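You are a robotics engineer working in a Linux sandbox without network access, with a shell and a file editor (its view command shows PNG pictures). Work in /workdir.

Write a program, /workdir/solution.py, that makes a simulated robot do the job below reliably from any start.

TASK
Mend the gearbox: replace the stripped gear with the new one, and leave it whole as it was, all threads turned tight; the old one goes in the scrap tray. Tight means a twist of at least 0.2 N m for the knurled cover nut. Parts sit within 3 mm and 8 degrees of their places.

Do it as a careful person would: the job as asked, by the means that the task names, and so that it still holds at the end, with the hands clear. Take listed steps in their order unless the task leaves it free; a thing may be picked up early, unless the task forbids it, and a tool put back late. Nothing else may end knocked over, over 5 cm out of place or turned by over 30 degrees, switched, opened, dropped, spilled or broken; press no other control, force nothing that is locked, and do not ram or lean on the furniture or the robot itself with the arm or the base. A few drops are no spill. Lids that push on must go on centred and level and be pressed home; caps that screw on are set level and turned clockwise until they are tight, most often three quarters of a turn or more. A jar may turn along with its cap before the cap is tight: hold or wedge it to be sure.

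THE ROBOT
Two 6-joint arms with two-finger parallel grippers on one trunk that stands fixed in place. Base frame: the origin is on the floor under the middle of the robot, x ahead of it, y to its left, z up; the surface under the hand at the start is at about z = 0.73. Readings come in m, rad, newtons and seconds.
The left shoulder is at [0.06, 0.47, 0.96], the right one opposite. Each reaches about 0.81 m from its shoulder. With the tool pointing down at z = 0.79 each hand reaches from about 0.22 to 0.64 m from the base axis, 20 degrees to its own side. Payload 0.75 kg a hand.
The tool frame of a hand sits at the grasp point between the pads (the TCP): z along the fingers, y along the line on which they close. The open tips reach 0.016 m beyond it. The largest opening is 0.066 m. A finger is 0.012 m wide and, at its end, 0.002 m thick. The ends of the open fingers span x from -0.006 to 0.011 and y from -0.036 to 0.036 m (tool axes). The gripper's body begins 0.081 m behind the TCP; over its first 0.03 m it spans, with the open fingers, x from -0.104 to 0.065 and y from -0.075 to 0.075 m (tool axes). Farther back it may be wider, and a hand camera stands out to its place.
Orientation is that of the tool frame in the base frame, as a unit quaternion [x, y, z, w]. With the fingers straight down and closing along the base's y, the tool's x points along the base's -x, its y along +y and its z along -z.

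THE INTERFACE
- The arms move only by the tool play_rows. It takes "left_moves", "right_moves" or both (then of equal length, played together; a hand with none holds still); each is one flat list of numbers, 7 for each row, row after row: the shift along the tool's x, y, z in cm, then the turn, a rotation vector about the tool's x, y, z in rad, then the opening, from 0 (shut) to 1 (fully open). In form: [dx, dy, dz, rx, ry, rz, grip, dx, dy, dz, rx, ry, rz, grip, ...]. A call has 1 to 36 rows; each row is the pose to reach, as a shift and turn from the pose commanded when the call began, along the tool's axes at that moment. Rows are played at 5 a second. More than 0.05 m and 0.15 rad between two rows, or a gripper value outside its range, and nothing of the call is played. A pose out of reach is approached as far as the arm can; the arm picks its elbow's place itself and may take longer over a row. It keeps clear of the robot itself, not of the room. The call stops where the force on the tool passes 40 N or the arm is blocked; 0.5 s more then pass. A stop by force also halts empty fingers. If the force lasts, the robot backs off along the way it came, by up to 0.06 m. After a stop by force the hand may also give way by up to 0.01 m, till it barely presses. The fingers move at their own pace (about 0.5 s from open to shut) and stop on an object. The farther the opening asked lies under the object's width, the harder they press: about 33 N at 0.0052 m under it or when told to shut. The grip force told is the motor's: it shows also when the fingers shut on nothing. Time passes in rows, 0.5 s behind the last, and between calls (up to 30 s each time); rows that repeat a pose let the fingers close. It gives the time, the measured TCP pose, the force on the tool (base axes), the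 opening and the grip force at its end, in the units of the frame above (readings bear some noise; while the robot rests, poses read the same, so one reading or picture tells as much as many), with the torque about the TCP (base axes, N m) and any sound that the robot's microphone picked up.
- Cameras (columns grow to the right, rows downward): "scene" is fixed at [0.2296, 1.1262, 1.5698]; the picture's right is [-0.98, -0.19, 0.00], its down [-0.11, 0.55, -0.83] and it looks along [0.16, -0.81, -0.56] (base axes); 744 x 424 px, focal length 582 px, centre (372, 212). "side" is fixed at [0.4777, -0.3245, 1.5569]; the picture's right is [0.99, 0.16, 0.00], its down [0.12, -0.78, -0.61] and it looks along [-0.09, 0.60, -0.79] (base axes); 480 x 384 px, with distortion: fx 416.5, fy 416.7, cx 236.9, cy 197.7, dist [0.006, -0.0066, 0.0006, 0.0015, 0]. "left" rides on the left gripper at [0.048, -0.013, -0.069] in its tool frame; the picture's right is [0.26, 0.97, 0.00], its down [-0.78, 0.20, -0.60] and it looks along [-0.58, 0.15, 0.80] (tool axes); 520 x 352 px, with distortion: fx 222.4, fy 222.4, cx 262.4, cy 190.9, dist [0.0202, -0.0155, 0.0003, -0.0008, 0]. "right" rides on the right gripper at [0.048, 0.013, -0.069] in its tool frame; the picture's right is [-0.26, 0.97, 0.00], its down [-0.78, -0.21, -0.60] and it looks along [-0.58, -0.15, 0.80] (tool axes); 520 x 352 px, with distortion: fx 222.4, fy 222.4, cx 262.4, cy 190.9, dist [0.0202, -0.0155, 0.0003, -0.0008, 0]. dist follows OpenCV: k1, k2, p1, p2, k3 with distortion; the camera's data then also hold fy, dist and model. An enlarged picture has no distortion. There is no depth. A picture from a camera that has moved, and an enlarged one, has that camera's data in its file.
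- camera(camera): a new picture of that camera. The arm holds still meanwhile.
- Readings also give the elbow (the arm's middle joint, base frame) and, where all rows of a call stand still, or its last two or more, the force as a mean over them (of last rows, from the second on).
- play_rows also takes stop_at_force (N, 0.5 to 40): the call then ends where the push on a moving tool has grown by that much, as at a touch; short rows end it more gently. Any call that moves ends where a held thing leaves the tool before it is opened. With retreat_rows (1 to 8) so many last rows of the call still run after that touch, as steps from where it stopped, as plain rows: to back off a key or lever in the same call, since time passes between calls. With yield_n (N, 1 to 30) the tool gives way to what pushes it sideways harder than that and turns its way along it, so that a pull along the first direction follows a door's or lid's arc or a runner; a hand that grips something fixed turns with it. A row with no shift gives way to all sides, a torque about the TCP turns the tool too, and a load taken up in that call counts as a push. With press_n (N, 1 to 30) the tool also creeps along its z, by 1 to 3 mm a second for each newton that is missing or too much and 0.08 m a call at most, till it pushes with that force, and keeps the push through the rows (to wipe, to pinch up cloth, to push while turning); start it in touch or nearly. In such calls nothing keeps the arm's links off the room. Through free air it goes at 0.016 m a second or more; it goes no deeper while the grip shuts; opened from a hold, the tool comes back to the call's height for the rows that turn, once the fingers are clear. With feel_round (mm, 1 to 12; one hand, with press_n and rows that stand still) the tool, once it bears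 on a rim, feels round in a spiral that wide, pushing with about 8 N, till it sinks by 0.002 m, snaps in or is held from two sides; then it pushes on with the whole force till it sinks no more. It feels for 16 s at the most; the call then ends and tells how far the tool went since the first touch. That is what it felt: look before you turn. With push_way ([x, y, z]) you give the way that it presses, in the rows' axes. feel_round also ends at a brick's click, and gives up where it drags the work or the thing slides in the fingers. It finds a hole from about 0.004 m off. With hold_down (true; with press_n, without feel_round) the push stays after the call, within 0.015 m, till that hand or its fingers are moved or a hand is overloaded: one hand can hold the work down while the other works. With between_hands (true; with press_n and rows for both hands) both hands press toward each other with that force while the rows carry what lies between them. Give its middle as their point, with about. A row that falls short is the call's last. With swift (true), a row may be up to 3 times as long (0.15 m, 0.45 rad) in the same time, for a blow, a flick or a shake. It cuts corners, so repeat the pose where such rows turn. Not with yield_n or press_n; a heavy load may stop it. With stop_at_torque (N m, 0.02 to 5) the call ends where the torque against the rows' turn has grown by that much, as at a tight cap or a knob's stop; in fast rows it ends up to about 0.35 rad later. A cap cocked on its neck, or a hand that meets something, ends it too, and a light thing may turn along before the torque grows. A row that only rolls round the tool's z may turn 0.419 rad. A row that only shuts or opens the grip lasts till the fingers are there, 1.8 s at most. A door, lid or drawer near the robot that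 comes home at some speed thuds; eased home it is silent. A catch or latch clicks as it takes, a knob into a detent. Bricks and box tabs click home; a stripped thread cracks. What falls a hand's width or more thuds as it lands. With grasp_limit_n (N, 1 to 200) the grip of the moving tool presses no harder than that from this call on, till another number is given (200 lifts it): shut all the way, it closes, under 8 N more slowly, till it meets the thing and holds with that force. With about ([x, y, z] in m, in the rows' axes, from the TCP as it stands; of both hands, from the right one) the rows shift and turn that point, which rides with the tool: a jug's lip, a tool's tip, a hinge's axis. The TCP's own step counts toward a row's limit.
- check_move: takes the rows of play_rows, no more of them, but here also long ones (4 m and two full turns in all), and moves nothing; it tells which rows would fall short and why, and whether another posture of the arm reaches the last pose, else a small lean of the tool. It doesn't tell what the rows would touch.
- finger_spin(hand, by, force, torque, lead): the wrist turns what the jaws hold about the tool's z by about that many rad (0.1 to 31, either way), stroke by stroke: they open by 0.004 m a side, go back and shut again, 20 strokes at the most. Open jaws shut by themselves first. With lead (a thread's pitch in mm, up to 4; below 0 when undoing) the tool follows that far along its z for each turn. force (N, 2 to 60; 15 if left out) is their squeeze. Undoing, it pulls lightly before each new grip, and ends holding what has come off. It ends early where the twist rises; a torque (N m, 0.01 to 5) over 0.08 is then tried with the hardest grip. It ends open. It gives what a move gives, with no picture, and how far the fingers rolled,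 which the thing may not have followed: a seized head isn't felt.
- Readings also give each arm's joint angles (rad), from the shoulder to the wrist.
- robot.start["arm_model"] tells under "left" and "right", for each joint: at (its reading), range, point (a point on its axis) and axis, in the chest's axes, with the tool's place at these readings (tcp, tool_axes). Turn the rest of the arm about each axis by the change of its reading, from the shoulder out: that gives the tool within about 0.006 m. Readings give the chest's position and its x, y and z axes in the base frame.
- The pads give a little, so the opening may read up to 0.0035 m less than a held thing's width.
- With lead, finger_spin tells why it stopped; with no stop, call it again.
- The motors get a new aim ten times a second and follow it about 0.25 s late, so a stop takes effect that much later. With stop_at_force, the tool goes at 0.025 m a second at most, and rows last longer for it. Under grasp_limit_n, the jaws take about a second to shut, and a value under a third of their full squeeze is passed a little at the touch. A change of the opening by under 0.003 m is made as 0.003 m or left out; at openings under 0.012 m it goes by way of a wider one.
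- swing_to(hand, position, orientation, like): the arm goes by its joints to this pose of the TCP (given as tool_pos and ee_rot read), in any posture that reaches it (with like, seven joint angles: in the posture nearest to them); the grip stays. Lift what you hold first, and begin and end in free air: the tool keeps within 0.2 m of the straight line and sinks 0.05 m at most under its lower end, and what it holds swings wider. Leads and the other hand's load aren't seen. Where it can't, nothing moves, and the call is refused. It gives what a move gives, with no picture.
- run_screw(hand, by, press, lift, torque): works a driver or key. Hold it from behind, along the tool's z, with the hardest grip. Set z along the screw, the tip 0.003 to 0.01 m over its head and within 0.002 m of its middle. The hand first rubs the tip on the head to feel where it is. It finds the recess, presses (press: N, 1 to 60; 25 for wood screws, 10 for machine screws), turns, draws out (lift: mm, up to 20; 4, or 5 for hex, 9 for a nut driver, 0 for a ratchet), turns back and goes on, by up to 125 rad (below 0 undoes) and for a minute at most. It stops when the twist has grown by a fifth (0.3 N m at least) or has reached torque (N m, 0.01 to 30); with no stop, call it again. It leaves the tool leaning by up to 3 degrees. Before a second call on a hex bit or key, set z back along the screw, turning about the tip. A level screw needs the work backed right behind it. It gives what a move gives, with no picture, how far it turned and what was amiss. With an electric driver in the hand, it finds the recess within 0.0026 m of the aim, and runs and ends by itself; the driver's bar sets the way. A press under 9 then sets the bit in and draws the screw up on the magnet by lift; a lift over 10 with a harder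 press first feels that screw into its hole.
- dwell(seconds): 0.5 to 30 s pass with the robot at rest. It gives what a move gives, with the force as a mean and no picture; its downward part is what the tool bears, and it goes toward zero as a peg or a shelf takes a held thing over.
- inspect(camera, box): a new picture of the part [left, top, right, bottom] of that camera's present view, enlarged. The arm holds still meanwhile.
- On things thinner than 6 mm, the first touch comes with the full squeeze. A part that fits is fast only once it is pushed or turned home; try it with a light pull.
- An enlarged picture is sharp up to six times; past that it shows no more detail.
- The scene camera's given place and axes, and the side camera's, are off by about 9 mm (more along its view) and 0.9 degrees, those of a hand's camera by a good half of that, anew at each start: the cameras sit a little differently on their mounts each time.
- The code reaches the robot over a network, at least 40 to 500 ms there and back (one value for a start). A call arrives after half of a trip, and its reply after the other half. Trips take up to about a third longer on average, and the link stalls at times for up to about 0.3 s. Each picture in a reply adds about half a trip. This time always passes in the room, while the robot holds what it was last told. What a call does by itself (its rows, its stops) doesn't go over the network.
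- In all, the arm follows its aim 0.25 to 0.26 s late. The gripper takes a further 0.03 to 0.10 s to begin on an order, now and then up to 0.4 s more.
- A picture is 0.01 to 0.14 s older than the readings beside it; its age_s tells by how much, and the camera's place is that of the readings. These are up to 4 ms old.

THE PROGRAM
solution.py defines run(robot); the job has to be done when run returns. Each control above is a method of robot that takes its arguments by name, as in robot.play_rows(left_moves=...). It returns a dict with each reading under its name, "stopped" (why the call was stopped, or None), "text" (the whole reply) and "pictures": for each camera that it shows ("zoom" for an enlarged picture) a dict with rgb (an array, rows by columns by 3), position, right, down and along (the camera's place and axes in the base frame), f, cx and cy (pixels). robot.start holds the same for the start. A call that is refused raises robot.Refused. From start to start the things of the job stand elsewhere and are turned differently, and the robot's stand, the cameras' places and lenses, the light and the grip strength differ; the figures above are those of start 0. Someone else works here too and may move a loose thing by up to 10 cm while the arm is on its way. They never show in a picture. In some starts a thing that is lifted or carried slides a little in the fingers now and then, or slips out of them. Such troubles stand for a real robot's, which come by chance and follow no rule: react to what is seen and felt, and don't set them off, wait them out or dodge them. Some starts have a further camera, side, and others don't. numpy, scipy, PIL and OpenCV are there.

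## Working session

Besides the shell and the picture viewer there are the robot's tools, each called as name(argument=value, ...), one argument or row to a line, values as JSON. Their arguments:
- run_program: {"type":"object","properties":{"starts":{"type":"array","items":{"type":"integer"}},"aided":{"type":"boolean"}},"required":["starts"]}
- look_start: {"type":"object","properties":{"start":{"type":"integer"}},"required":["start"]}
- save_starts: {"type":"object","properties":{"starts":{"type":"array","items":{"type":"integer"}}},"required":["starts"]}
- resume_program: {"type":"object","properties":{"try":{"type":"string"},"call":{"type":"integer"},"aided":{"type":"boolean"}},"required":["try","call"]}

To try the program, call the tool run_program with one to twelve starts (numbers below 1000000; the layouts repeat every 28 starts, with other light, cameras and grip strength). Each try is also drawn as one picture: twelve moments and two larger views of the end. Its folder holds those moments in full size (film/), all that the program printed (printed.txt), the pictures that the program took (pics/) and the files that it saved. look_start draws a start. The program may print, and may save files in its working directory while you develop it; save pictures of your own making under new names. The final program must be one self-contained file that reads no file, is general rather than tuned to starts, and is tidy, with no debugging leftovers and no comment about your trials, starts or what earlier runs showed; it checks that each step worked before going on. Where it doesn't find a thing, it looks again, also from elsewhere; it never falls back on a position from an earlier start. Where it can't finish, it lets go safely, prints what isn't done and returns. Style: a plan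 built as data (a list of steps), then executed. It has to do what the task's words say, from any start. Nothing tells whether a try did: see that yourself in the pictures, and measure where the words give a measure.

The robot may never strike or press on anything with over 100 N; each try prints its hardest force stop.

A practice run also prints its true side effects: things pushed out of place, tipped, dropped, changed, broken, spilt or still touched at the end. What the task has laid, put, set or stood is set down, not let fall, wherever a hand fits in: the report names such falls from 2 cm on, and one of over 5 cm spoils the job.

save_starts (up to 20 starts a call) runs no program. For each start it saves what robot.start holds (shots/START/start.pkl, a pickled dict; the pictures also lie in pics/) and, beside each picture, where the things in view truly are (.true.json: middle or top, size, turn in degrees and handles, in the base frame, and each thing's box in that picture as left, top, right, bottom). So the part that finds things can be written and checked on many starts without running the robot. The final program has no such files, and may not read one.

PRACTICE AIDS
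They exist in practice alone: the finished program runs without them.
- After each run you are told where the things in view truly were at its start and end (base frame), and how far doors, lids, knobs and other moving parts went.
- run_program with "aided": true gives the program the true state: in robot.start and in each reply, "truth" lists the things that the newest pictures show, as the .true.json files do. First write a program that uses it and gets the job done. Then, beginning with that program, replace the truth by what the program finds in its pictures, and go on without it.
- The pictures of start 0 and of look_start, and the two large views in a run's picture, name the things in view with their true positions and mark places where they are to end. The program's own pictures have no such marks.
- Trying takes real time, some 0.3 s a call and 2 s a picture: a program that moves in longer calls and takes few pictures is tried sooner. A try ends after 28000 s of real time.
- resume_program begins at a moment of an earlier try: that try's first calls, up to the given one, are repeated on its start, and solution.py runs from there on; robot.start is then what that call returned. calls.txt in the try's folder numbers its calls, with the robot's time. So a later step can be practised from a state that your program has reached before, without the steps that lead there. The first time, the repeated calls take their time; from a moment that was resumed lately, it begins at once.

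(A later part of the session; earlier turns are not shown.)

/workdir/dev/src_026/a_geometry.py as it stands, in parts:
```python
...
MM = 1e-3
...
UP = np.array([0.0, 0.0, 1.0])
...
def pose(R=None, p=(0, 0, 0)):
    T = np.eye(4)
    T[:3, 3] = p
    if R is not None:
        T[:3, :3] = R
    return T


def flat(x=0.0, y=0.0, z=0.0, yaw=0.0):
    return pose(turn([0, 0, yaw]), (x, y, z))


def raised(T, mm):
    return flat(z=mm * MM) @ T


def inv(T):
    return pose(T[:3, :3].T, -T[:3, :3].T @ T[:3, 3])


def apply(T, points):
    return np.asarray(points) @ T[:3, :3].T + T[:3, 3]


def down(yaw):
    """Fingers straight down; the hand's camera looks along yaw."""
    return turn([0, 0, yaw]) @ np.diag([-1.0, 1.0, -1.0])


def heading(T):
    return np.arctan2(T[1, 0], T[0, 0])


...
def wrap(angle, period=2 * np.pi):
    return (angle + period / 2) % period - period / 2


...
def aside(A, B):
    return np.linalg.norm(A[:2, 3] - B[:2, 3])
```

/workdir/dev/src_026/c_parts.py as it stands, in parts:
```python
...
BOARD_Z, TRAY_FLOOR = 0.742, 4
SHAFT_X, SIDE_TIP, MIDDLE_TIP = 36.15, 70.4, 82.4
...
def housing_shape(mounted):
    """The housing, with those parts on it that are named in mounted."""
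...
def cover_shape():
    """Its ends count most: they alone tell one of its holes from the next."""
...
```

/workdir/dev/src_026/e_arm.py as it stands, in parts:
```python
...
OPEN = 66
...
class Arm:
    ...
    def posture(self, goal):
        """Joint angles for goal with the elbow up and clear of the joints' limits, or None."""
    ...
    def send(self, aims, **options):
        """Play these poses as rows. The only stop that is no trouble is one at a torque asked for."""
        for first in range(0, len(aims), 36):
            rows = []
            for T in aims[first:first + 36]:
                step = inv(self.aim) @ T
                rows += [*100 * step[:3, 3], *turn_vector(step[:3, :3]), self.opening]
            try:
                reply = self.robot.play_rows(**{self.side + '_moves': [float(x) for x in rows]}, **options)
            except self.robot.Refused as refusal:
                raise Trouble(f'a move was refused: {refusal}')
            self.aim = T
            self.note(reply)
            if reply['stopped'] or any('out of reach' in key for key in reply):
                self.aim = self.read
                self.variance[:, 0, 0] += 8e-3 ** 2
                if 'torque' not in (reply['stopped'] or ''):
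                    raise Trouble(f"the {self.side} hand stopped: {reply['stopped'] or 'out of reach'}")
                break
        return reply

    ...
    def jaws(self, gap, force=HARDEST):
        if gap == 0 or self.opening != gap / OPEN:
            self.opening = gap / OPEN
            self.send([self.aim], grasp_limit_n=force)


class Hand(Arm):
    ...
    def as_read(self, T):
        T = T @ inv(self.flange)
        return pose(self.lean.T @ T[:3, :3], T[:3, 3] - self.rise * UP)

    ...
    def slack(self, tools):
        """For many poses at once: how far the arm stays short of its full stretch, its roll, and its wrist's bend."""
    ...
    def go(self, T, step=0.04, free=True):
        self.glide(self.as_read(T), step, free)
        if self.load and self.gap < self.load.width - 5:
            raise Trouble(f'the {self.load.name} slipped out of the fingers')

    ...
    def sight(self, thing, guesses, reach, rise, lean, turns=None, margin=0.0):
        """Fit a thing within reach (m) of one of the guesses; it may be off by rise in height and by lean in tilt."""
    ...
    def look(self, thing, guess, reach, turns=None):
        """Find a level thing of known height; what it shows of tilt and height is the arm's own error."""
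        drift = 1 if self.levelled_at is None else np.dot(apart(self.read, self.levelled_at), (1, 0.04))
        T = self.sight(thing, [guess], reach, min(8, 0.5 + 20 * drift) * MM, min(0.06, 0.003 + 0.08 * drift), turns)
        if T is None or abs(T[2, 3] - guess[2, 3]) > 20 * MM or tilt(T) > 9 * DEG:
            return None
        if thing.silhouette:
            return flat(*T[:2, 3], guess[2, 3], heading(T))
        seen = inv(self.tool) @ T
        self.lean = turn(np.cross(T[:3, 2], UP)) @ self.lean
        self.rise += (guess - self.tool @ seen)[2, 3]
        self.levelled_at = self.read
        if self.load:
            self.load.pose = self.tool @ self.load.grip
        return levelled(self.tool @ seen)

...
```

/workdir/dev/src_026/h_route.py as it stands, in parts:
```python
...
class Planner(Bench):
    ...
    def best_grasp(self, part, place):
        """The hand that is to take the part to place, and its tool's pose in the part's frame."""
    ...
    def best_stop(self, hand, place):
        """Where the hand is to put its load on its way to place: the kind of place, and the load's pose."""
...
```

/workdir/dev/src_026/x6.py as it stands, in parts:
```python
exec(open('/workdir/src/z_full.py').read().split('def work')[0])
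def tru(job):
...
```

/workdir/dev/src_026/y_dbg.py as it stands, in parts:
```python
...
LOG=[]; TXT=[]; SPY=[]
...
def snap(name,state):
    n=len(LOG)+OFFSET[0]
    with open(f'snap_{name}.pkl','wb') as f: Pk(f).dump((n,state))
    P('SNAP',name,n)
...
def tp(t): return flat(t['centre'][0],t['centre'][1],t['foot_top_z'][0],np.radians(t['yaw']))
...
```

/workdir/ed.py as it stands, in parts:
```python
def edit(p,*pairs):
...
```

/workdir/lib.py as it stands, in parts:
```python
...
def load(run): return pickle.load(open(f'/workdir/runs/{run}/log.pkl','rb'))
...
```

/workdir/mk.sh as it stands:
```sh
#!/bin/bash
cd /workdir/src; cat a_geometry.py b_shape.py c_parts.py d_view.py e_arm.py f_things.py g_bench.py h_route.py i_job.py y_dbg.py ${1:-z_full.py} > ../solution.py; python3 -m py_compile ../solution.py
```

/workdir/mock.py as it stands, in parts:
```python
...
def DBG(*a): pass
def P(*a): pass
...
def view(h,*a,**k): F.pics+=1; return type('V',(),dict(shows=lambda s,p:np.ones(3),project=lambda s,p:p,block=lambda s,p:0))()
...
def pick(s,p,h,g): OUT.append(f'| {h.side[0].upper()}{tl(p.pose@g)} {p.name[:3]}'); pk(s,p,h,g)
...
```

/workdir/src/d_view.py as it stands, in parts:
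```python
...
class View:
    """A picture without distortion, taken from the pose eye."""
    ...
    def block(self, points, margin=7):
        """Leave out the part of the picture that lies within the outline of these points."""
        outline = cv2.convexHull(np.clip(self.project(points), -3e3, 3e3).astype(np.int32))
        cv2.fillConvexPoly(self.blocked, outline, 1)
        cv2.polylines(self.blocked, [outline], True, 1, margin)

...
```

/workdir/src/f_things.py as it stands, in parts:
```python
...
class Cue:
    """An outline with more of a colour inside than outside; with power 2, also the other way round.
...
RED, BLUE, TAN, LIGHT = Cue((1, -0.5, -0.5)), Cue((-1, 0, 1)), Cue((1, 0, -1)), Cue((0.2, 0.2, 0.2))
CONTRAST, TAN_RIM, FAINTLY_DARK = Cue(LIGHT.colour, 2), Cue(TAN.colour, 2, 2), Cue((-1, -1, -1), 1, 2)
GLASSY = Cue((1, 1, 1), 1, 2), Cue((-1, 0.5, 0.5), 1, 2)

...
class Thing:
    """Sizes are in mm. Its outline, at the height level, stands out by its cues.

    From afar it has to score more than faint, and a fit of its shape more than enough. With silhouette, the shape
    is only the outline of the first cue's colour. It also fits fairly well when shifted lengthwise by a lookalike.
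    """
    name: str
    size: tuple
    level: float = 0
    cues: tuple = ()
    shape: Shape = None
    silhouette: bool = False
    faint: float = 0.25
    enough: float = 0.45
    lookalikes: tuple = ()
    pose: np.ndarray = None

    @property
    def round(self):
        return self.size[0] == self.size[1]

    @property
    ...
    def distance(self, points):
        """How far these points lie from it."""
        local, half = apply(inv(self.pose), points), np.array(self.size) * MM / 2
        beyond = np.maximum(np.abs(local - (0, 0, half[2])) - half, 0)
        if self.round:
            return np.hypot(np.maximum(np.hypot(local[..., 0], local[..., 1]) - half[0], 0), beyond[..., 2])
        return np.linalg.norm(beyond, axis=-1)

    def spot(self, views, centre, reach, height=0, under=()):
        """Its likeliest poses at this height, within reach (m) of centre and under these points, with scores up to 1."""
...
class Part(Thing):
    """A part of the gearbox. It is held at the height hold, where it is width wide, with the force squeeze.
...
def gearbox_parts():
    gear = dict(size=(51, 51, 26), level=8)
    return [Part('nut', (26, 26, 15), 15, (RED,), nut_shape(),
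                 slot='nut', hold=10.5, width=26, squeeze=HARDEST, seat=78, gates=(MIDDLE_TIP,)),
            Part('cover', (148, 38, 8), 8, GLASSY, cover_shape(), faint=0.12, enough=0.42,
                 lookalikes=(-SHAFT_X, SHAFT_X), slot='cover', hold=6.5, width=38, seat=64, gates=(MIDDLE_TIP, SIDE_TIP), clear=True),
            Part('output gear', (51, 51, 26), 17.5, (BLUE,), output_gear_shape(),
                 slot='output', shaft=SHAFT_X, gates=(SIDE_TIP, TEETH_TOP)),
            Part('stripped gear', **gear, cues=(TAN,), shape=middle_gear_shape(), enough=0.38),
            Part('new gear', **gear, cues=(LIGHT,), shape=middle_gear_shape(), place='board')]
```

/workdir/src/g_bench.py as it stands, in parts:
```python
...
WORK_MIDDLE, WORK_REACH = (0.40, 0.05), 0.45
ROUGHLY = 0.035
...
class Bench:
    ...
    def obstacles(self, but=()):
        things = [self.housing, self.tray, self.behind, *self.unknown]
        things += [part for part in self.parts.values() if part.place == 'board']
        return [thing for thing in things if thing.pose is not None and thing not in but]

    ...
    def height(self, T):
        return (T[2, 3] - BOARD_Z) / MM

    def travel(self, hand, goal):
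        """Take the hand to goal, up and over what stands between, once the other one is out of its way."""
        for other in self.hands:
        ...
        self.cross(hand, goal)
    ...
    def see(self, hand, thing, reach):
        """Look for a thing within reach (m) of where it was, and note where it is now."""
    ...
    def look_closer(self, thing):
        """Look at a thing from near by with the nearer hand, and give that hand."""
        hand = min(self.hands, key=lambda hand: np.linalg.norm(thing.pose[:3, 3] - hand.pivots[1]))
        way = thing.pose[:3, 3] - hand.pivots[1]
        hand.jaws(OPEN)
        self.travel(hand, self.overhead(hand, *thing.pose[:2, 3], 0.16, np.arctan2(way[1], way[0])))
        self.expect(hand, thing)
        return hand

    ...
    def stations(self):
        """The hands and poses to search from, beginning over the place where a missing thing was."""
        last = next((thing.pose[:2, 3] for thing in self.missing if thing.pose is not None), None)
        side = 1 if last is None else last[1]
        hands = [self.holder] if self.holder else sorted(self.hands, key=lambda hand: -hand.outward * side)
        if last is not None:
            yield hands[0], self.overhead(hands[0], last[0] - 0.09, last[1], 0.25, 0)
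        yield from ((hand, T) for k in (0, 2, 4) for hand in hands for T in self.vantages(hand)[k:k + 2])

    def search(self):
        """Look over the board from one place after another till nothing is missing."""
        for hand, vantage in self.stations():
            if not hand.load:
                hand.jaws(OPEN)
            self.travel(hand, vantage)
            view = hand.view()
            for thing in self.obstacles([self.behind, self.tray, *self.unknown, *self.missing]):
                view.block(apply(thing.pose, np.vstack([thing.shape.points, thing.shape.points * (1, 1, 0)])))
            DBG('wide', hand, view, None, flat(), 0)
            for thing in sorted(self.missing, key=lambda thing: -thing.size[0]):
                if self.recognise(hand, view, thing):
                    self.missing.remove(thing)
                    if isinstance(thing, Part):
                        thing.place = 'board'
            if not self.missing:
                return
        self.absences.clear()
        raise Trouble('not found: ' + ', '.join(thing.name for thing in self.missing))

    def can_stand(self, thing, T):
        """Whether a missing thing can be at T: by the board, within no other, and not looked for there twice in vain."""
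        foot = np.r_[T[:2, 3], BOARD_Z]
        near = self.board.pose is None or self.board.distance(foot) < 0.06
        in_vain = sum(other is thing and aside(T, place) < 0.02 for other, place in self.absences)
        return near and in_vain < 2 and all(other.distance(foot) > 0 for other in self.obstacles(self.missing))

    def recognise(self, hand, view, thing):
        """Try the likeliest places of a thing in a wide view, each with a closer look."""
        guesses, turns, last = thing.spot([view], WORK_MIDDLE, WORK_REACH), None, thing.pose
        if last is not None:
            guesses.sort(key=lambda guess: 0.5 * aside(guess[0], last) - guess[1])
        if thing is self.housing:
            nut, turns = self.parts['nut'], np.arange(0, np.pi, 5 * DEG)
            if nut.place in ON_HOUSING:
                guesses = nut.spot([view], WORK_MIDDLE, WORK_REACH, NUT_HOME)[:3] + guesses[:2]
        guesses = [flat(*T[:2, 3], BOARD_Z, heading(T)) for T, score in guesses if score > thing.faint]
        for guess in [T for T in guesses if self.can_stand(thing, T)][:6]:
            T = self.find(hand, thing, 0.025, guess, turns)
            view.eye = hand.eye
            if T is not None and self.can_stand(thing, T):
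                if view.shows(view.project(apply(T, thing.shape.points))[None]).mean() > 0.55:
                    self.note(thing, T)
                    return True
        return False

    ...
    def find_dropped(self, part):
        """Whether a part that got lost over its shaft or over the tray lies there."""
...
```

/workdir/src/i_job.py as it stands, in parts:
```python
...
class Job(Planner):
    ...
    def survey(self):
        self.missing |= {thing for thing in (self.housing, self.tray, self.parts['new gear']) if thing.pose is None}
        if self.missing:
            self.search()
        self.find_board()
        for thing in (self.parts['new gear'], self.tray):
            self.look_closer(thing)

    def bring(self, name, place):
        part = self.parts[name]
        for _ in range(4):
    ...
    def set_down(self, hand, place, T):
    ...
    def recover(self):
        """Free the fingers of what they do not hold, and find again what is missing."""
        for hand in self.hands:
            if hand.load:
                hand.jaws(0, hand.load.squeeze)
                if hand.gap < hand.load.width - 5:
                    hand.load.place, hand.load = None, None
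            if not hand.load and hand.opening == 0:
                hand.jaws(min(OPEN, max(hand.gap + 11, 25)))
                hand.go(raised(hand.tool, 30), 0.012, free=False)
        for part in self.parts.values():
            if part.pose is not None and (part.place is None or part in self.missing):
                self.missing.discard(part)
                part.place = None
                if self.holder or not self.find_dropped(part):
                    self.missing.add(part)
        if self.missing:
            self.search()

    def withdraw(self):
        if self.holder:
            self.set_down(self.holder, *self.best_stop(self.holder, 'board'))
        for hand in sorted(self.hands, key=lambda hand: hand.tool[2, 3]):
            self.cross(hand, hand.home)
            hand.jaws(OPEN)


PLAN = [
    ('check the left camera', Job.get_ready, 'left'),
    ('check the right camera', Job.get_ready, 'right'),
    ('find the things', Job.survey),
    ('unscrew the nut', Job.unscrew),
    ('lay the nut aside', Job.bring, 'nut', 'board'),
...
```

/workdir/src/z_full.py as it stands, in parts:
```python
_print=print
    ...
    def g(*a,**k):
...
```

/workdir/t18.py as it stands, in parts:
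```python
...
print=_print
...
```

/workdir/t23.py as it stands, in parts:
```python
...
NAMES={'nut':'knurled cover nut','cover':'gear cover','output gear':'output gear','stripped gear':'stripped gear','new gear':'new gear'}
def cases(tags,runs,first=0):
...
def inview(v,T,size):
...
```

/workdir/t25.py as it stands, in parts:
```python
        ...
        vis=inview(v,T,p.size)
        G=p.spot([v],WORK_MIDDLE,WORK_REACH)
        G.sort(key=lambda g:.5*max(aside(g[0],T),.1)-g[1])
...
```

View /workdir/v/a.png

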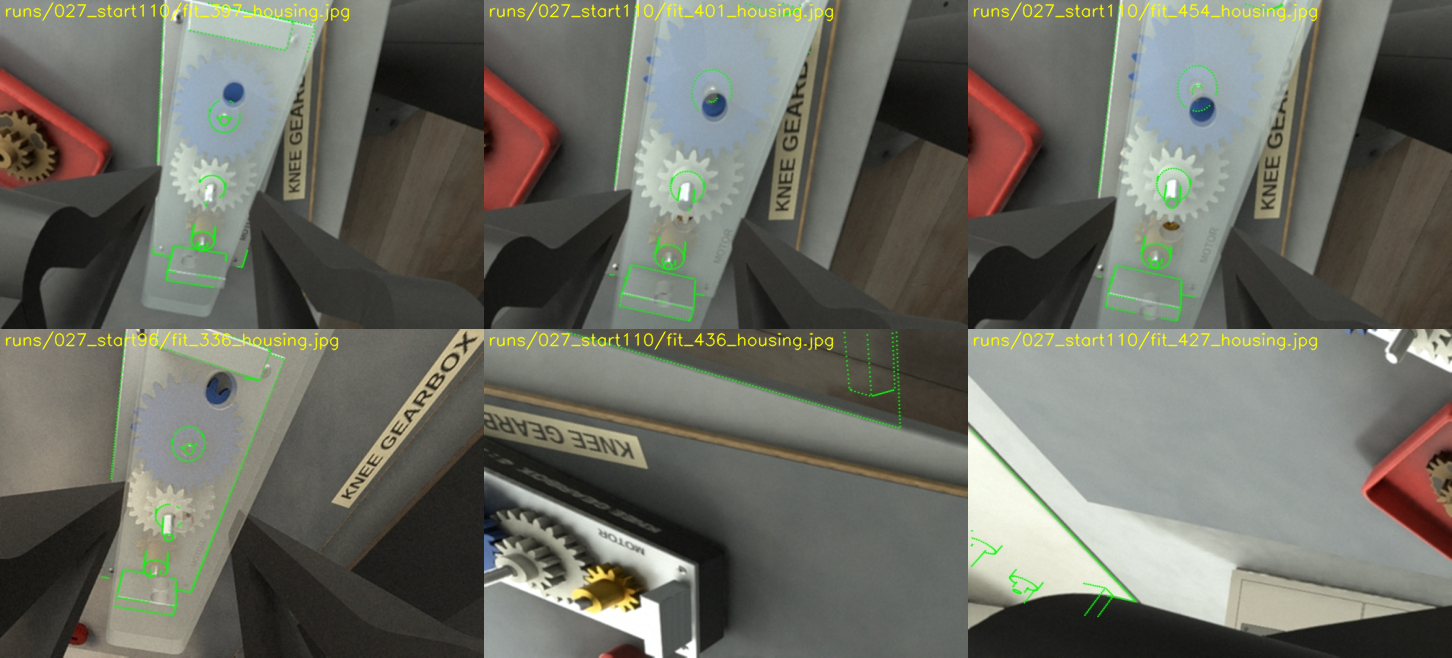

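```bash
cd /workdir && python3 - <<'E'
import pickle,numpy as np
d=pickle.load(open('runs/027_start103/log.pkl','rb'))
for i in (483,484,485,486,487):
    n,kw,o,x=d['log'][i]
    print(i+1,n,np.round(kw.get('left_moves',[])[-7:],3),o['left_joint angles'],o['left_tool_pos'],o['left_ft_torque'],o['left_grip_width'],o['t'])
print(d['log'][485][2]['text'][:700])
E
python3 t18.py 027_start103 14 484 487 2>&1 | cut -c1-170;  python3 t18.py 027_start103 13 484 487 2>&1 | cut -c1-170; cat t30.py | head -30; python3 t30.py 'runs/02[0-7]_start*' | cut -c1-170
```

```text
484 play_rows [-0.001 -0.016  0.     0.     0.     0.045  0.   ] [0.616, 0.353, 0.0, 1.888, 0.028, 0.885, 0.262] [0.3817, 0.2367, 0.8347] [0.28, 0.21, 0.4] 0.0244 971.1
485 play_rows [-0.001 -0.016  0.     0.     0.     0.045  0.   ] [0.618, 0.353, 0.0, 1.888, 0.024, 0.885, 0.239] [0.3816, 0.2365, 0.8347] [-0.03, 0.2, 0.54] 0.0244 972.2
486 play_rows [0.    0.    0.    0.    0.    0.    0.561] [0.618, 0.353, 0.0, 1.89, 0.026, 0.885, 0.236] [0.3816, 0.2365, 0.8347] [0.14, 0.23, 0.0] 0.0373 974.1
487 play_rows [0. 0. 0. 0. 0. 0. 1.] [0.618, 0.353, 0.0, 1.89, 0.026, 0.885, 0.236] [0.3816, 0.2365, 0.8346] [0.1, 0.09, -0.02] 0.066 975.2
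488 play_rows [-1.260e-01 -4.700e-02 -2.775e+00  2.000e-03 -6.000e-03  2.500e-02
  1.000e+00] [0.618, 0.304, 0.0, 1.871, 0.023, 0.953, 0.218] [0.3808, 0.2377, 0.8583] [-0.14, -0.29, -0.02] 0.066 977.3
t: 974.1
left_tool_pos: [0.3816, 0.2365, 0.8347]
left_ee_rot: [0.181, 0.983, -0.012, 0.003]
left_force: [1.4, -1.6, 0.8]
left_mean force: [2.27, -1.81, 1.33]
left_ft_torque: [0.14, 0.23, 0.0]
left_grip_width: 0.0373
left_grip_force: 0.0
left_joint angles: [0.618, 0.353, 0.0, 1.89, 0.026, 0.885, 0.236]
left_elbow: [0.1898, 0.378, 1.2209]
left hand out of reach, approached as far as the arm can: row 1 (row 1: the arm can't take that pose from this posture; short by 0.0 m and 0.07 rad)
right_tool_pos: [0.28, -0.4189, 1.0504]
right_ee_rot: [-0.003, 1.0, 0.001, 0.004]
right_force: [0.2, -0.1, 0.5]
right_mean force: [-0.02, -0.1, -0.2]
right_ft_torque: [0.0, 0.01, -0.01]
right_grip_width: 0.066
ri
484 2 [381.7 236.7 834.7] aim-read [-0.5 -0.1 -2.6] lag mrad [  3.2   5.8   1.2  -5.8  -4.3 -66. ] F [-1.0, 0.6, 7.2] gap 24.4
485 2 [381.6 236.5 834.7] aim-read [-0.4 -0.  -2.6] lag mrad [  1.4   5.9   1.1  -1.7  -4.2 -87.8] F [-2.4, 1.0, 2.6] gap 24.4
486 1 [381.6 236.5 834.7] aim-read [-0.4 -0.  -2.6] lag mrad [  2.    6.2   0.6  -3.4  -3.3 -84.8] F [1.4, -1.6, 0.8] gap 37.3
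487 1 [381.6 236.5 834.6] aim-read [-0.4 -0.  -2.5] lag mrad [  2.    5.9   0.6  -3.4  -3.2 -84.8] F [-1.0, 0.8, 0.9] gap 66.0
484 2 [381.7 236.7 834.7] aim-read [-0.5 -0.1 -2.6] lag mrad [  3.2   5.8   1.2  -5.8  -4.3 -66. ] F [-1.0, 0.6, 7.2] gap 24.4
485 2 [381.6 236.5 834.7] aim-read [-0.4 -0.  -2.6] lag mrad [  1.4   5.9   1.1  -1.7  -4.2 -87.8] F [-2.4, 1.0, 2.6] gap 24.4
486 1 [381.6 236.5 834.7] aim-read [-0.4 -0.  -2.6] lag mrad [  2.    6.2   0.6  -3.4  -3.3 -84.8] F [1.4, -1.6, 0.8] gap 37.3
487 1 [381.6 236.5 834.6] aim-read [-0.4 -0.  -2.5] lag mrad [  2.    5.9   0.6  -3.4  -3.2 -84.8] F [-1.0, 0.8, 0.9] gap 66.0
import pickle,glob,sys,numpy as np,collections
keys=collections.Counter()
for run in sorted(glob.glob(sys.argv[1])):
    d=pickle.load(open(run+'/log.pkl','rb')); tr={t['name']:t for t in d['start'].get('truth') or []}
    L=d['log']
    def at(i):
        t=dict(tr0)
        for n,kw,o,x in L[:i]:
            for u in o.get('truth') or []: t[u['name']]=u
        return t
    tr0=tr
    for i,(n,kw,o,x) in enumerate(L):
        for k,v in o.items():
            if not k.startswith(('left_','right_','chest','text','pictures','truth','left joints','right joints')) and k not in('t','stopped') and v is not None and 'of its own' not in k: keys[(k[:50],str(v)[:60] if 'sound' in k or 'heard' in k else '')]+=1
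        if 'left the tool' in (o.get('stopped') or ''):
            side='left' if 'left_moves' in kw else 'right'
            a,b=at(i),at(i+7); p=np.array(o[side+'_tool_pos'])
            nm=min((k for k in a if k in('gear cover','new gear','output gear','stripped gear','knurled cover nut')),key=lambda k:np.linalg.norm(np.array(a[k]['centre'])-(L[i-1][2].get(side+'_tool_pos') or L[i-2][2].get(side+'_tool_pos') or p))+abs(a[k]['foot_top_z'][1]-p[2])*.3)
            f=lambda t:(np.round(np.array(t['centre'][:2])*1e3).tolist(),round(t['foot_top_z'][0]*1e3-742),t.get('tilt'))
            print(run[5:],i+1,nm,'before',f(a[nm]),'tool',np.round((p-(0,0,.742))*1e3),o['stopped'][11:17],'after',f(b[nm]))
for k,v in keys.most_common(): print(v,k)
022_start67 184 output gear before ([328.0, 114.0], 89, 1) tool [462. 260. 128.] row 12 after ([446.0, 240.0], 0, 0)
022_start73 172 output gear before ([430.0, 61.0], 37, 0) tool [433.  65.  85.] row 8  after ([431.0, 61.0], 37, 0)
022_start73 354 gear cover before ([314.0, 186.0], 18, 0) tool [315. 195. 115.] row 9  after ([315.0, 187.0], 0, 0)
022_start76 179 output gear before ([329.0, 82.0], 60, 1) tool [333.  83. 112.] row 8  after ([329.0, 82.0], 37, 0)
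022_start76 196 output gear before ([328.0, 82.0], 49, 0) tool [332.  83. 100.] row 7  after ([328.0, 82.0], 37, 0)
022_start76 319 new gear before ([406.0, -17.0], 18, 0) tool [404. -13. 138.] row 11 after ([401.0, -46.0], 0, 0)
022_start77 321 output gear before ([295.0, 268.0], 9, 0) tool [298. 267.  54.] row 7  after ([296.0, 269.0], 0, 0)
023_start81 177 output gear before ([311.0, 148.0], 37, 0) tool [311. 142.  81.] row 7  after ([311.0, 148.0], 37, 0)
023_start85 441 knurled cover nut before ([325.0, 142.0], 72, 0) tool [315. 133.  95.] row 35 after ([325.0, 142.0], 72, 0)
026_start100 161 gear cover before ([356.0, -51.0], 97, 0) tool [ 499. -108.  118.] row 17 after ([499.0, -109.0], 0, 0)
026_start95 261 new gear before ([351.0, 11.0], 19, 0) tool [351.  10. 118.] row 8  after ([351.0, 11.0], 0, 0)
026_start98 194 stripped gear before ([341.0, 109.0], 37, 0) tool [342. 106.  83.] row 7  after ([341.0, 109.0], 37, 0)
026_start98 280 new gear before ([456.0, 108.0], 19, 0) tool [454. 100. 114.] row 7  after ([455.0, 109.0], 0, 0)
026_start98 305 new gear before ([376.0, 119.0], 99, 0) tool [366. 116. 134.] row 7  after ([391.0, 132.0], -5, 58)
027_start102 259 new gear before ([489.0, 30.0], 99, 1) tool [449. 224. 140.] row 30 after ([454.0, 218.0], -9, 55)
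027_start104 138 gear cover before ([352.0, 110.0], 75, 0) tool [351. 111. 103.] row 8  after ([351.0, 110.0], 64, 0)
027_start110 194 gear cover before ([414.0, 187.0], 0, 0) tool [416. 185.  26.] row 1  after ([409.0, 179.0], 0, 0)
027_start110 457 gear cover before ([391.0, 11.0], 102, 1) tool [368.   7. 157.] row 7  after ([362.0, -119.0], -742, 0)
027_start111 359 output gear before ([413.0, 248.0], 19, 1) tool [415. 249. 102.] row 7  after ([412.0, 247.0], 0, 0)
261 ('stops so far', '')
59 ('left hand would fall short', '')
11 ('stopped in row 7 (left hand)', '')
9 ('stopped in row 36 (left hand)', '')
8 ('left hand out of reach, approached as far as the a', '')
7 ('stopped in row 8 (left hand)', '')
6 ('stopped in row 6 (left hand)', '')
5 ('stopped in row 33 (left hand)', '')
5 ('stopped in row 5 (left hand)', '')
4 ('stopped in row 35 (left hand)', '')
3 ('stopped in row 10 (left hand)', '')
3 ('stopped in row 32 (left hand)', '')
3 ('stopped in row 12 (left hand)', '')
3 ('stopped in row 11 (left hand)', '')
3 ('stopped in row 4 (left hand)', '')
2 ('stopped in row 22 (left hand)', '')
2 ('stopped in row 9 (left hand)', '')
2 ('stopped in row 3 (left hand)', '')
1 ('stopped in row 34 (right hand)', '')
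1 ('stopped in row 21 (left hand)', '')
1 ('stopped in row 29 (left hand)', '')
1 ('stopped in row 34 (left hand)', '')
1 ('stopped in row 17 (right hand)', '')
1 ('stopped in row 14 (right hand)', '')
1 ('stopped in row 30 (left hand)', '')
1 ('stopped in row 18 (left hand)', '')
1 ('stopped in row 1 (left hand)', '')
1 ('heard', 'thud')
1 ('stopped in row 14 (left hand)', '')
```

```bash
cd /workdir && cat > e2.py <<'E'
from ed import edit
edit('e_arm.py',
('''"""Play these poses as rows. The only stop that is no trouble is one at a torque asked for."""''',
 '''"""Play these poses as rows. Falling short is trouble, but for a torque asked for, or a row that only grips."""'''),
("""                if 'torque' not in (reply['stopped'] or ''):
                    raise""","""                if 'torque' not in reply['stopped'] if reply['stopped'] else len(aims) > 1:
                    raise"""),
("""        T = self.sight(thing, [guess], reach, min(8, 0.5 + 20 * drift) * MM, min(0.06, 0.003 + 0.08 * drift), turns)
""","""        rise, lean = min(8, 0.5 + 20 * drift) * MM, min(0.06, 0.003 + 0.08 * drift)
        veiled = self.load is not None and self.load.clear
        T = self.sight(thing, [guess], reach, rise, lean, turns, margin=-0.12 * veiled)
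"""))
edit('g_bench.py',
("hands = [self.holder] if self.holder else sorted(self.hands, key=lambda hand: -hand.outward * side)","hands = sorted(self.hands, key=lambda hand: -hand.outward * side)"),
("""            if not hand.load:
                hand.jaws(OPEN)
            self.travel(hand, vantage)""","""            hand.jaws(OPEN)
            self.travel(hand, vantage)"""))
edit('i_job.py',
("""        for part in self.parts.values():
            if part.pose is not None and (part.place is None or part in self.missing):
                self.missing.discard(part)
                part.place = None
                if self.holder or not self.find_dropped(part):
""","""        if self.missing:
            self.put_aside()
        for part in self.parts.values():
            if part.pose is not None and (part.place is None or part in self.missing):
                self.missing.discard(part)
                part.place = None
                if not self.find_dropped(part):
"""),
("""    def withdraw(self):
        if self.holder:
            self.set_down(self.holder, *self.best_stop(self.holder, 'board'))
""","""    def put_aside(self):
        if self.holder:
            self.set_down(self.holder, *self.best_stop(self.holder, 'board'))

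    def withdraw(self):
        self.put_aside()
"""))
E
python3 e2.py; ./mk.sh; cat > t35.py <<'E'
# offline: rank of the true cover among the guesses for several cue sets
from t23 import *
cov=gearbox_parts()[1]; parts=gearbox_parts(); H=housing_shape(('output',))
def all_cases():
  for run,n,v,tr,f in cases(('wide','extra'),sorted(glob.glob('runs/02[0267]_start*')),100):
    t=tr['gear cover']; T=tp(t)
    if abs(T[2,3]-.742)>.003 or inview(v,T,cov.size)<.9: continue
    if f['tag']=='extra':
        hs=tr['gearbox housing']; v.block(apply(tp(hs),np.vstack([H.points,H.points*(1,1,0)])))
        for o in parts:
            if o.name!='cover' and NAMES[o.name] in tr and tp(tr[NAMES[o.name]])[2,3]<.745:
                v.block(apply(tp(tr[NAMES[o.name]]),np.vstack([o.shape.points,o.shape.points*(1,1,0)])))
    if inview(v,T,cov.size)<.8: continue
    v.image=v.ridges=None
    yield run[1:3]+'_'+run[9:],n,v,T,tp(tr['grey project board'])
if __name__=='__main__':
    C=list(all_cases()); pickle.dump([(a,b,v.__dict__,T,B) for a,b,v,T,B in C],open('dev/covers.pkl','wb')); print(len(C),sorted({c[0] for c in C}))
E
python3 t35.py
```

```text
78 ['22_67', '22_73', '26_100', '26_92', '27_102', '27_103', '27_104', '27_105', '27_106', '27_107', '27_108', '27_109', '27_110', '27_111', '27_93', '27_96']
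```

```bash
cd /workdir && cat > t36.py <<'E'
from t23 import *
C=pickle.load(open('dev/covers.pkl','rb'))
def mk(d):
    v=View.__new__(View); v.__dict__.update(d); return v
cov=gearbox_parts()[1]
L2=Cue((1,1,1),1,2); B2=Cue((-1,.5,.5),1,2)
opts={'L5':(LIGHT,),'L2':(L2,),'L3':(Cue((1,1,1),1,3),),'B2':(B2,),'L2B2':(L2,B2),'LLB':(L2,L2,B2),'mix':(Cue((-1,1,1),1,2),),'mix2':(Cue((-1,1,.5),1,2),)}
if __name__=='__main__':
  R={k:[] for k in opts}
  for run,n,d,T,B in C:
    v=mk(d); board=Thing('b',(320,640,0),pose=B) if abs(B[0,0])>.7 else Thing('b',(640,320,0),pose=B)
    for k,c in opts.items():
        cov.cues=c; G=cov.spot([v],T[:2,3],0.2)
        G=[g for g in G if board.distance(g[0][:3,3]*(1,1,0)+B[2,3]*UP)<.01]
        G.sort(key=lambda g:.5*max(aside(g[0],T),.08)-g[1])
        r=next((i for i,(g,s) in enumerate(G) if aside(g,T)<.04 and abs(wrap(heading(g)-heading(T),np.pi))<.2),None)
        R[k].append((99 if r is None else r,0 if r is None else G[r][1],run))
  for k,r in R.items():
    a=np.array([x[0] for x in r]); print(k,[int((a<=m).sum()) for m in (0,1,3,5,20)],len(a),'score p0,10,50',np.percentile([x[1] for x in r if x[1]],[0,10,50]),[(x[2],x[0]) for x in r if x[0]>3][:8])
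E
time python3 t36.py
```

```text
L5 [60, 62, 65, 67, 68] 78 score p0,10,50 [0.12 0.2  0.33] [('22_67', 99), ('22_73', 6), ('22_73', 5), ('22_73', 99), ('22_73', 5), ('27_107', 99), ('27_107', 99), ('27_107', 99)]
L2 [68, 72, 74, 75, 75] 78 score p0,10,50 [0.25 0.35 0.56] [('22_73', 4), ('27_109', 99), ('27_109', 99), ('27_109', 99)]
L3 [65, 67, 72, 74, 74] 78 score p0,10,50 [0.16 0.27 0.46] [('22_73', 5), ('27_107', 4), ('27_109', 99), ('27_109', 99), ('27_109', 99), ('27_109', 99)]
B2 [18, 29, 45, 52, 53] 78 score p0,10,50 [0.17 0.23 0.31] [('26_92', 99), ('27_103', 99), ('27_103', 99), ('27_103', 99), ('27_103', 99), ('27_103', 6), ('27_104', 99), ('27_104', 4)]
L2B2 [53, 66, 75, 75, 75] 78 score p0,10,50 [0.11 0.19 0.29] [('27_111', 99), ('27_111', 99), ('27_111', 99)]
LLB [77, 78, 78, 78, 78] 78 score p0,10,50 [0.16 0.28 0.36] []
mix [76, 76, 78, 78, 78] 78 score p0,10,50 [0.34 0.4  0.57] []
mix2 [76, 77, 78, 78, 78] 78 score p0,10,50 [0.36 0.44 0.58] []
real	0m49.794s
user	0m48.903s
sys	0m1.028s
```

```bash
cd /workdir && python3 - <<'E'
s=open('t36.py').read()
import re
s=re.sub(r"opts=\{.*\}\n","M=Cue((-1,1,.5),1,2); opts={'M':(M,),'ML':(M,L2),'LLB':(L2,L2,B2)}\n",s)
s=s.replace("G=[g for g in G if board.distance(g[0][:3,3]*(1,1,0)+B[2,3]*UP)<.01]","off=lambda g:board.distance(g[0][:3,3]*(1,1,0)+B[2,3]*UP); G=[g for g in G if off(g)<.06]").replace("max(aside(g[0],T),.08)-g[1]","max(aside(g[0],T),.08)+3*off(g)-g[1]").replace("T[:2,3],0.2)","WORK_MIDDLE,WORK_REACH)")
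open('t36.py','w').write(s)
E
time python3 t36.py
```

```text
M [74, 76, 78, 78, 78] 78 score p0,10,50 [0.35 0.44 0.59] []
ML [73, 75, 78, 78, 78] 78 score p0,10,50 [0.3  0.4  0.58] []
LLB [70, 73, 76, 76, 76] 78 score p0,10,50 [0.25 0.28 0.38] [('27_105', 99), ('27_111', 99)]
real	2m11.646s
user	2m11.017s
sys	0m0.608s
```

```bash
cd /workdir && cat > e3.py <<'E'
from ed import edit
edit('f_things.py',("GLASSY = Cue((1, 1, 1), 1, 2), Cue((-1, 0.5, 0.5), 1, 2)","GLASSY = Cue((-1, 1, 0.5), 1, 2)"),
("""            Part('cover', (148, 38, 8), 8, GLASSY, cover_shape(), faint=0.12, enough=0.42,
                 lookalikes=(-SHAFT_X, SHAFT_X), slot='cover', hold=6.5, width=38, seat=64, gates=(MIDDLE_TIP, SIDE_TIP), clear=True),""",
"""            Part('cover', (148, 38, 8), 8, (GLASSY,), cover_shape(), enough=0.42, lookalikes=(-SHAFT_X, SHAFT_X),
                 slot='cover', hold=6.5, width=38, seat=64, gates=(MIDDLE_TIP, SIDE_TIP), clear=True),"""),
("    faint: float = 0.25\n",""),
("""    From afar it has to score more than faint, and a fit of its shape more than enough. With silhouette, the shape
    is only the outline of the first cue's colour. It also fits fairly well when shifted lengthwise by a lookalike.""",
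"""    A fit of its shape has to score more than enough. With silhouette, the shape is only the outline of the first
    cue's colour. It also fits fairly well when shifted lengthwise by one of the lookalikes."""))
edit('g_bench.py',
("""            guesses.sort(key=lambda guess: 0.5 * aside(guess[0], last) - guess[1])""",
"""            guesses.sort(key=lambda guess: 0.5 * aside(guess[0], last) + 3 * self.off_board(guess[0]) - guess[1])"""),
("if score > thing.faint]","if score > 0.25]"),
("""        foot = np.r_[T[:2, 3], BOARD_Z]
        near = self.board.pose is None or self.board.distance(foot) < 0.06
        in_vain = sum(other is thing and aside(T, place) < 0.02 for other, place in self.absences)
        return near and in_vain < 2 and all(other.distance(foot) > 0 for other in self.obstacles(self.missing))
""","""        free = all(other.distance(np.r_[T[:2, 3], BOARD_Z]) > 0 for other in self.obstacles(self.missing))
        in_vain = sum(other is thing and aside(T, place) < 0.02 for other, place in self.absences)
        return free and in_vain < 2 and self.off_board(T) < 0.06
"""),
("""    def can_stand(""","""    def off_board(self, T):
        return 0 if self.board.pose is None else self.board.distance(np.r_[T[:2, 3], BOARD_Z])

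    def can_stand("""))
s=open('/workdir/src/z_full.py').read()
open('/workdir/src/x11.py','w').write(s+'''
TN={'nut':'knurled cover nut','cover':'gear cover'}
def drops(job):
    rng=np.random.default_rng(len(LOG)); done=[]
    for name in ('new gear','output gear','nut','cover'):
        part=job.parts[name]
        for k in range(3):
            try:
                job.pick(part,*job.best_grasp(part,'seat')); hand=job.holder
                stop,T=job.best_stop(hand,'seat')
                if stop!='seat':
                    job.set_down(hand,stop,T); continue
                line=[flat(*(part.pose[:2,3]-T[:2,3])*s)@T for s in np.linspace(0,1,200)]
                line=[L for L in line if job.housing.distance(L[:3,3])<.8*part.size[1]/2*MM and aside(L,T)>.008]
                L=line[rng.integers(len(line))]
                job.travel(hand,raised(L,100-job.height(L))@inv(part.grip))
                at=part.pose; hand.load=None; hand.jaws(OPEN); part.place=None
                hand.go(raised(hand.tool,20)); hand.view()
            except Trouble as e:
                P('PRINT exp',e); job.recover(); continue
            t=SPY[0].truth[TN.get(name,name)]; c=np.array(t['centre']); H=job.housing.pose
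            _print(name,'from',np.round(apply(inv(H),at[:3,3])*1e3),'to',np.round(apply(inv(H),c)*1e3),'tilt',t['tilt'])
            P('DROP',name,np.round(apply(inv(H),at[:3,3])*1e3),np.round(apply(inv(H),c)*1e3),t['tilt'])
            if t['tilt']<4 and abs(t['foot_top_z'][0]-.742)<.003:
                part.pose=flat(*c[:2],BOARD_Z,np.radians(t['yaw'])); part.place='board'; continue
            if c[2]<.7: break
            part.pose=at; snap(name.split()[0],(job,0))
            for a in heading(H)+np.arange(4)*np.pi/2:
                G=pose(down(a),(*(at[:2,3]-.06*np.array([np.cos(a),np.sin(a)])),BOARD_Z+.15))
                if G[0,3]<.27 or hand.posture(hand.as_read(G)) is None or hand.slack(G[None])[0][0]<.005: continue
                job.travel(hand,G); job.see(hand,job.housing,ROUGHLY)
                DBG('tumble '+name,hand,hand.view(np.array([[*at[:2,3],z] for z in (.742,.80)]),.075),None,at,0)
                DBG('near '+name,hand,hand.view(c+np.array([[0,0,-.02],[0,0,.02]]),part.size[0]*.6*MM),None,at,0)
            job.unknown.append(Thing('x',(60,60,70),pose=flat(*c[:2],BOARD_Z)))
            break
PLAN[9:]=[('drops',drops)]
''')
E
python3 e3.py; ./mk.sh x11.py && python3 smoke.py && python3 mock.py 0 3
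```

```text
smoke ok
The gearbox is mended.
0 334 112 828 4s >(0.43,0.43) | L cov >(0.54,0.26) | L out >(0.51,0.41) | L/10 str >tray | L new >S | L out >S | L cov >S | L nut >S
The gearbox is mended.
3 339 112 861 4s >(0.30,0.19) | L cov >(0.29,0.06) | L out >(0.31,0.26) | R/28 str >tray | R/28 new >S | L out >S | L cov >S | L nut >S
```

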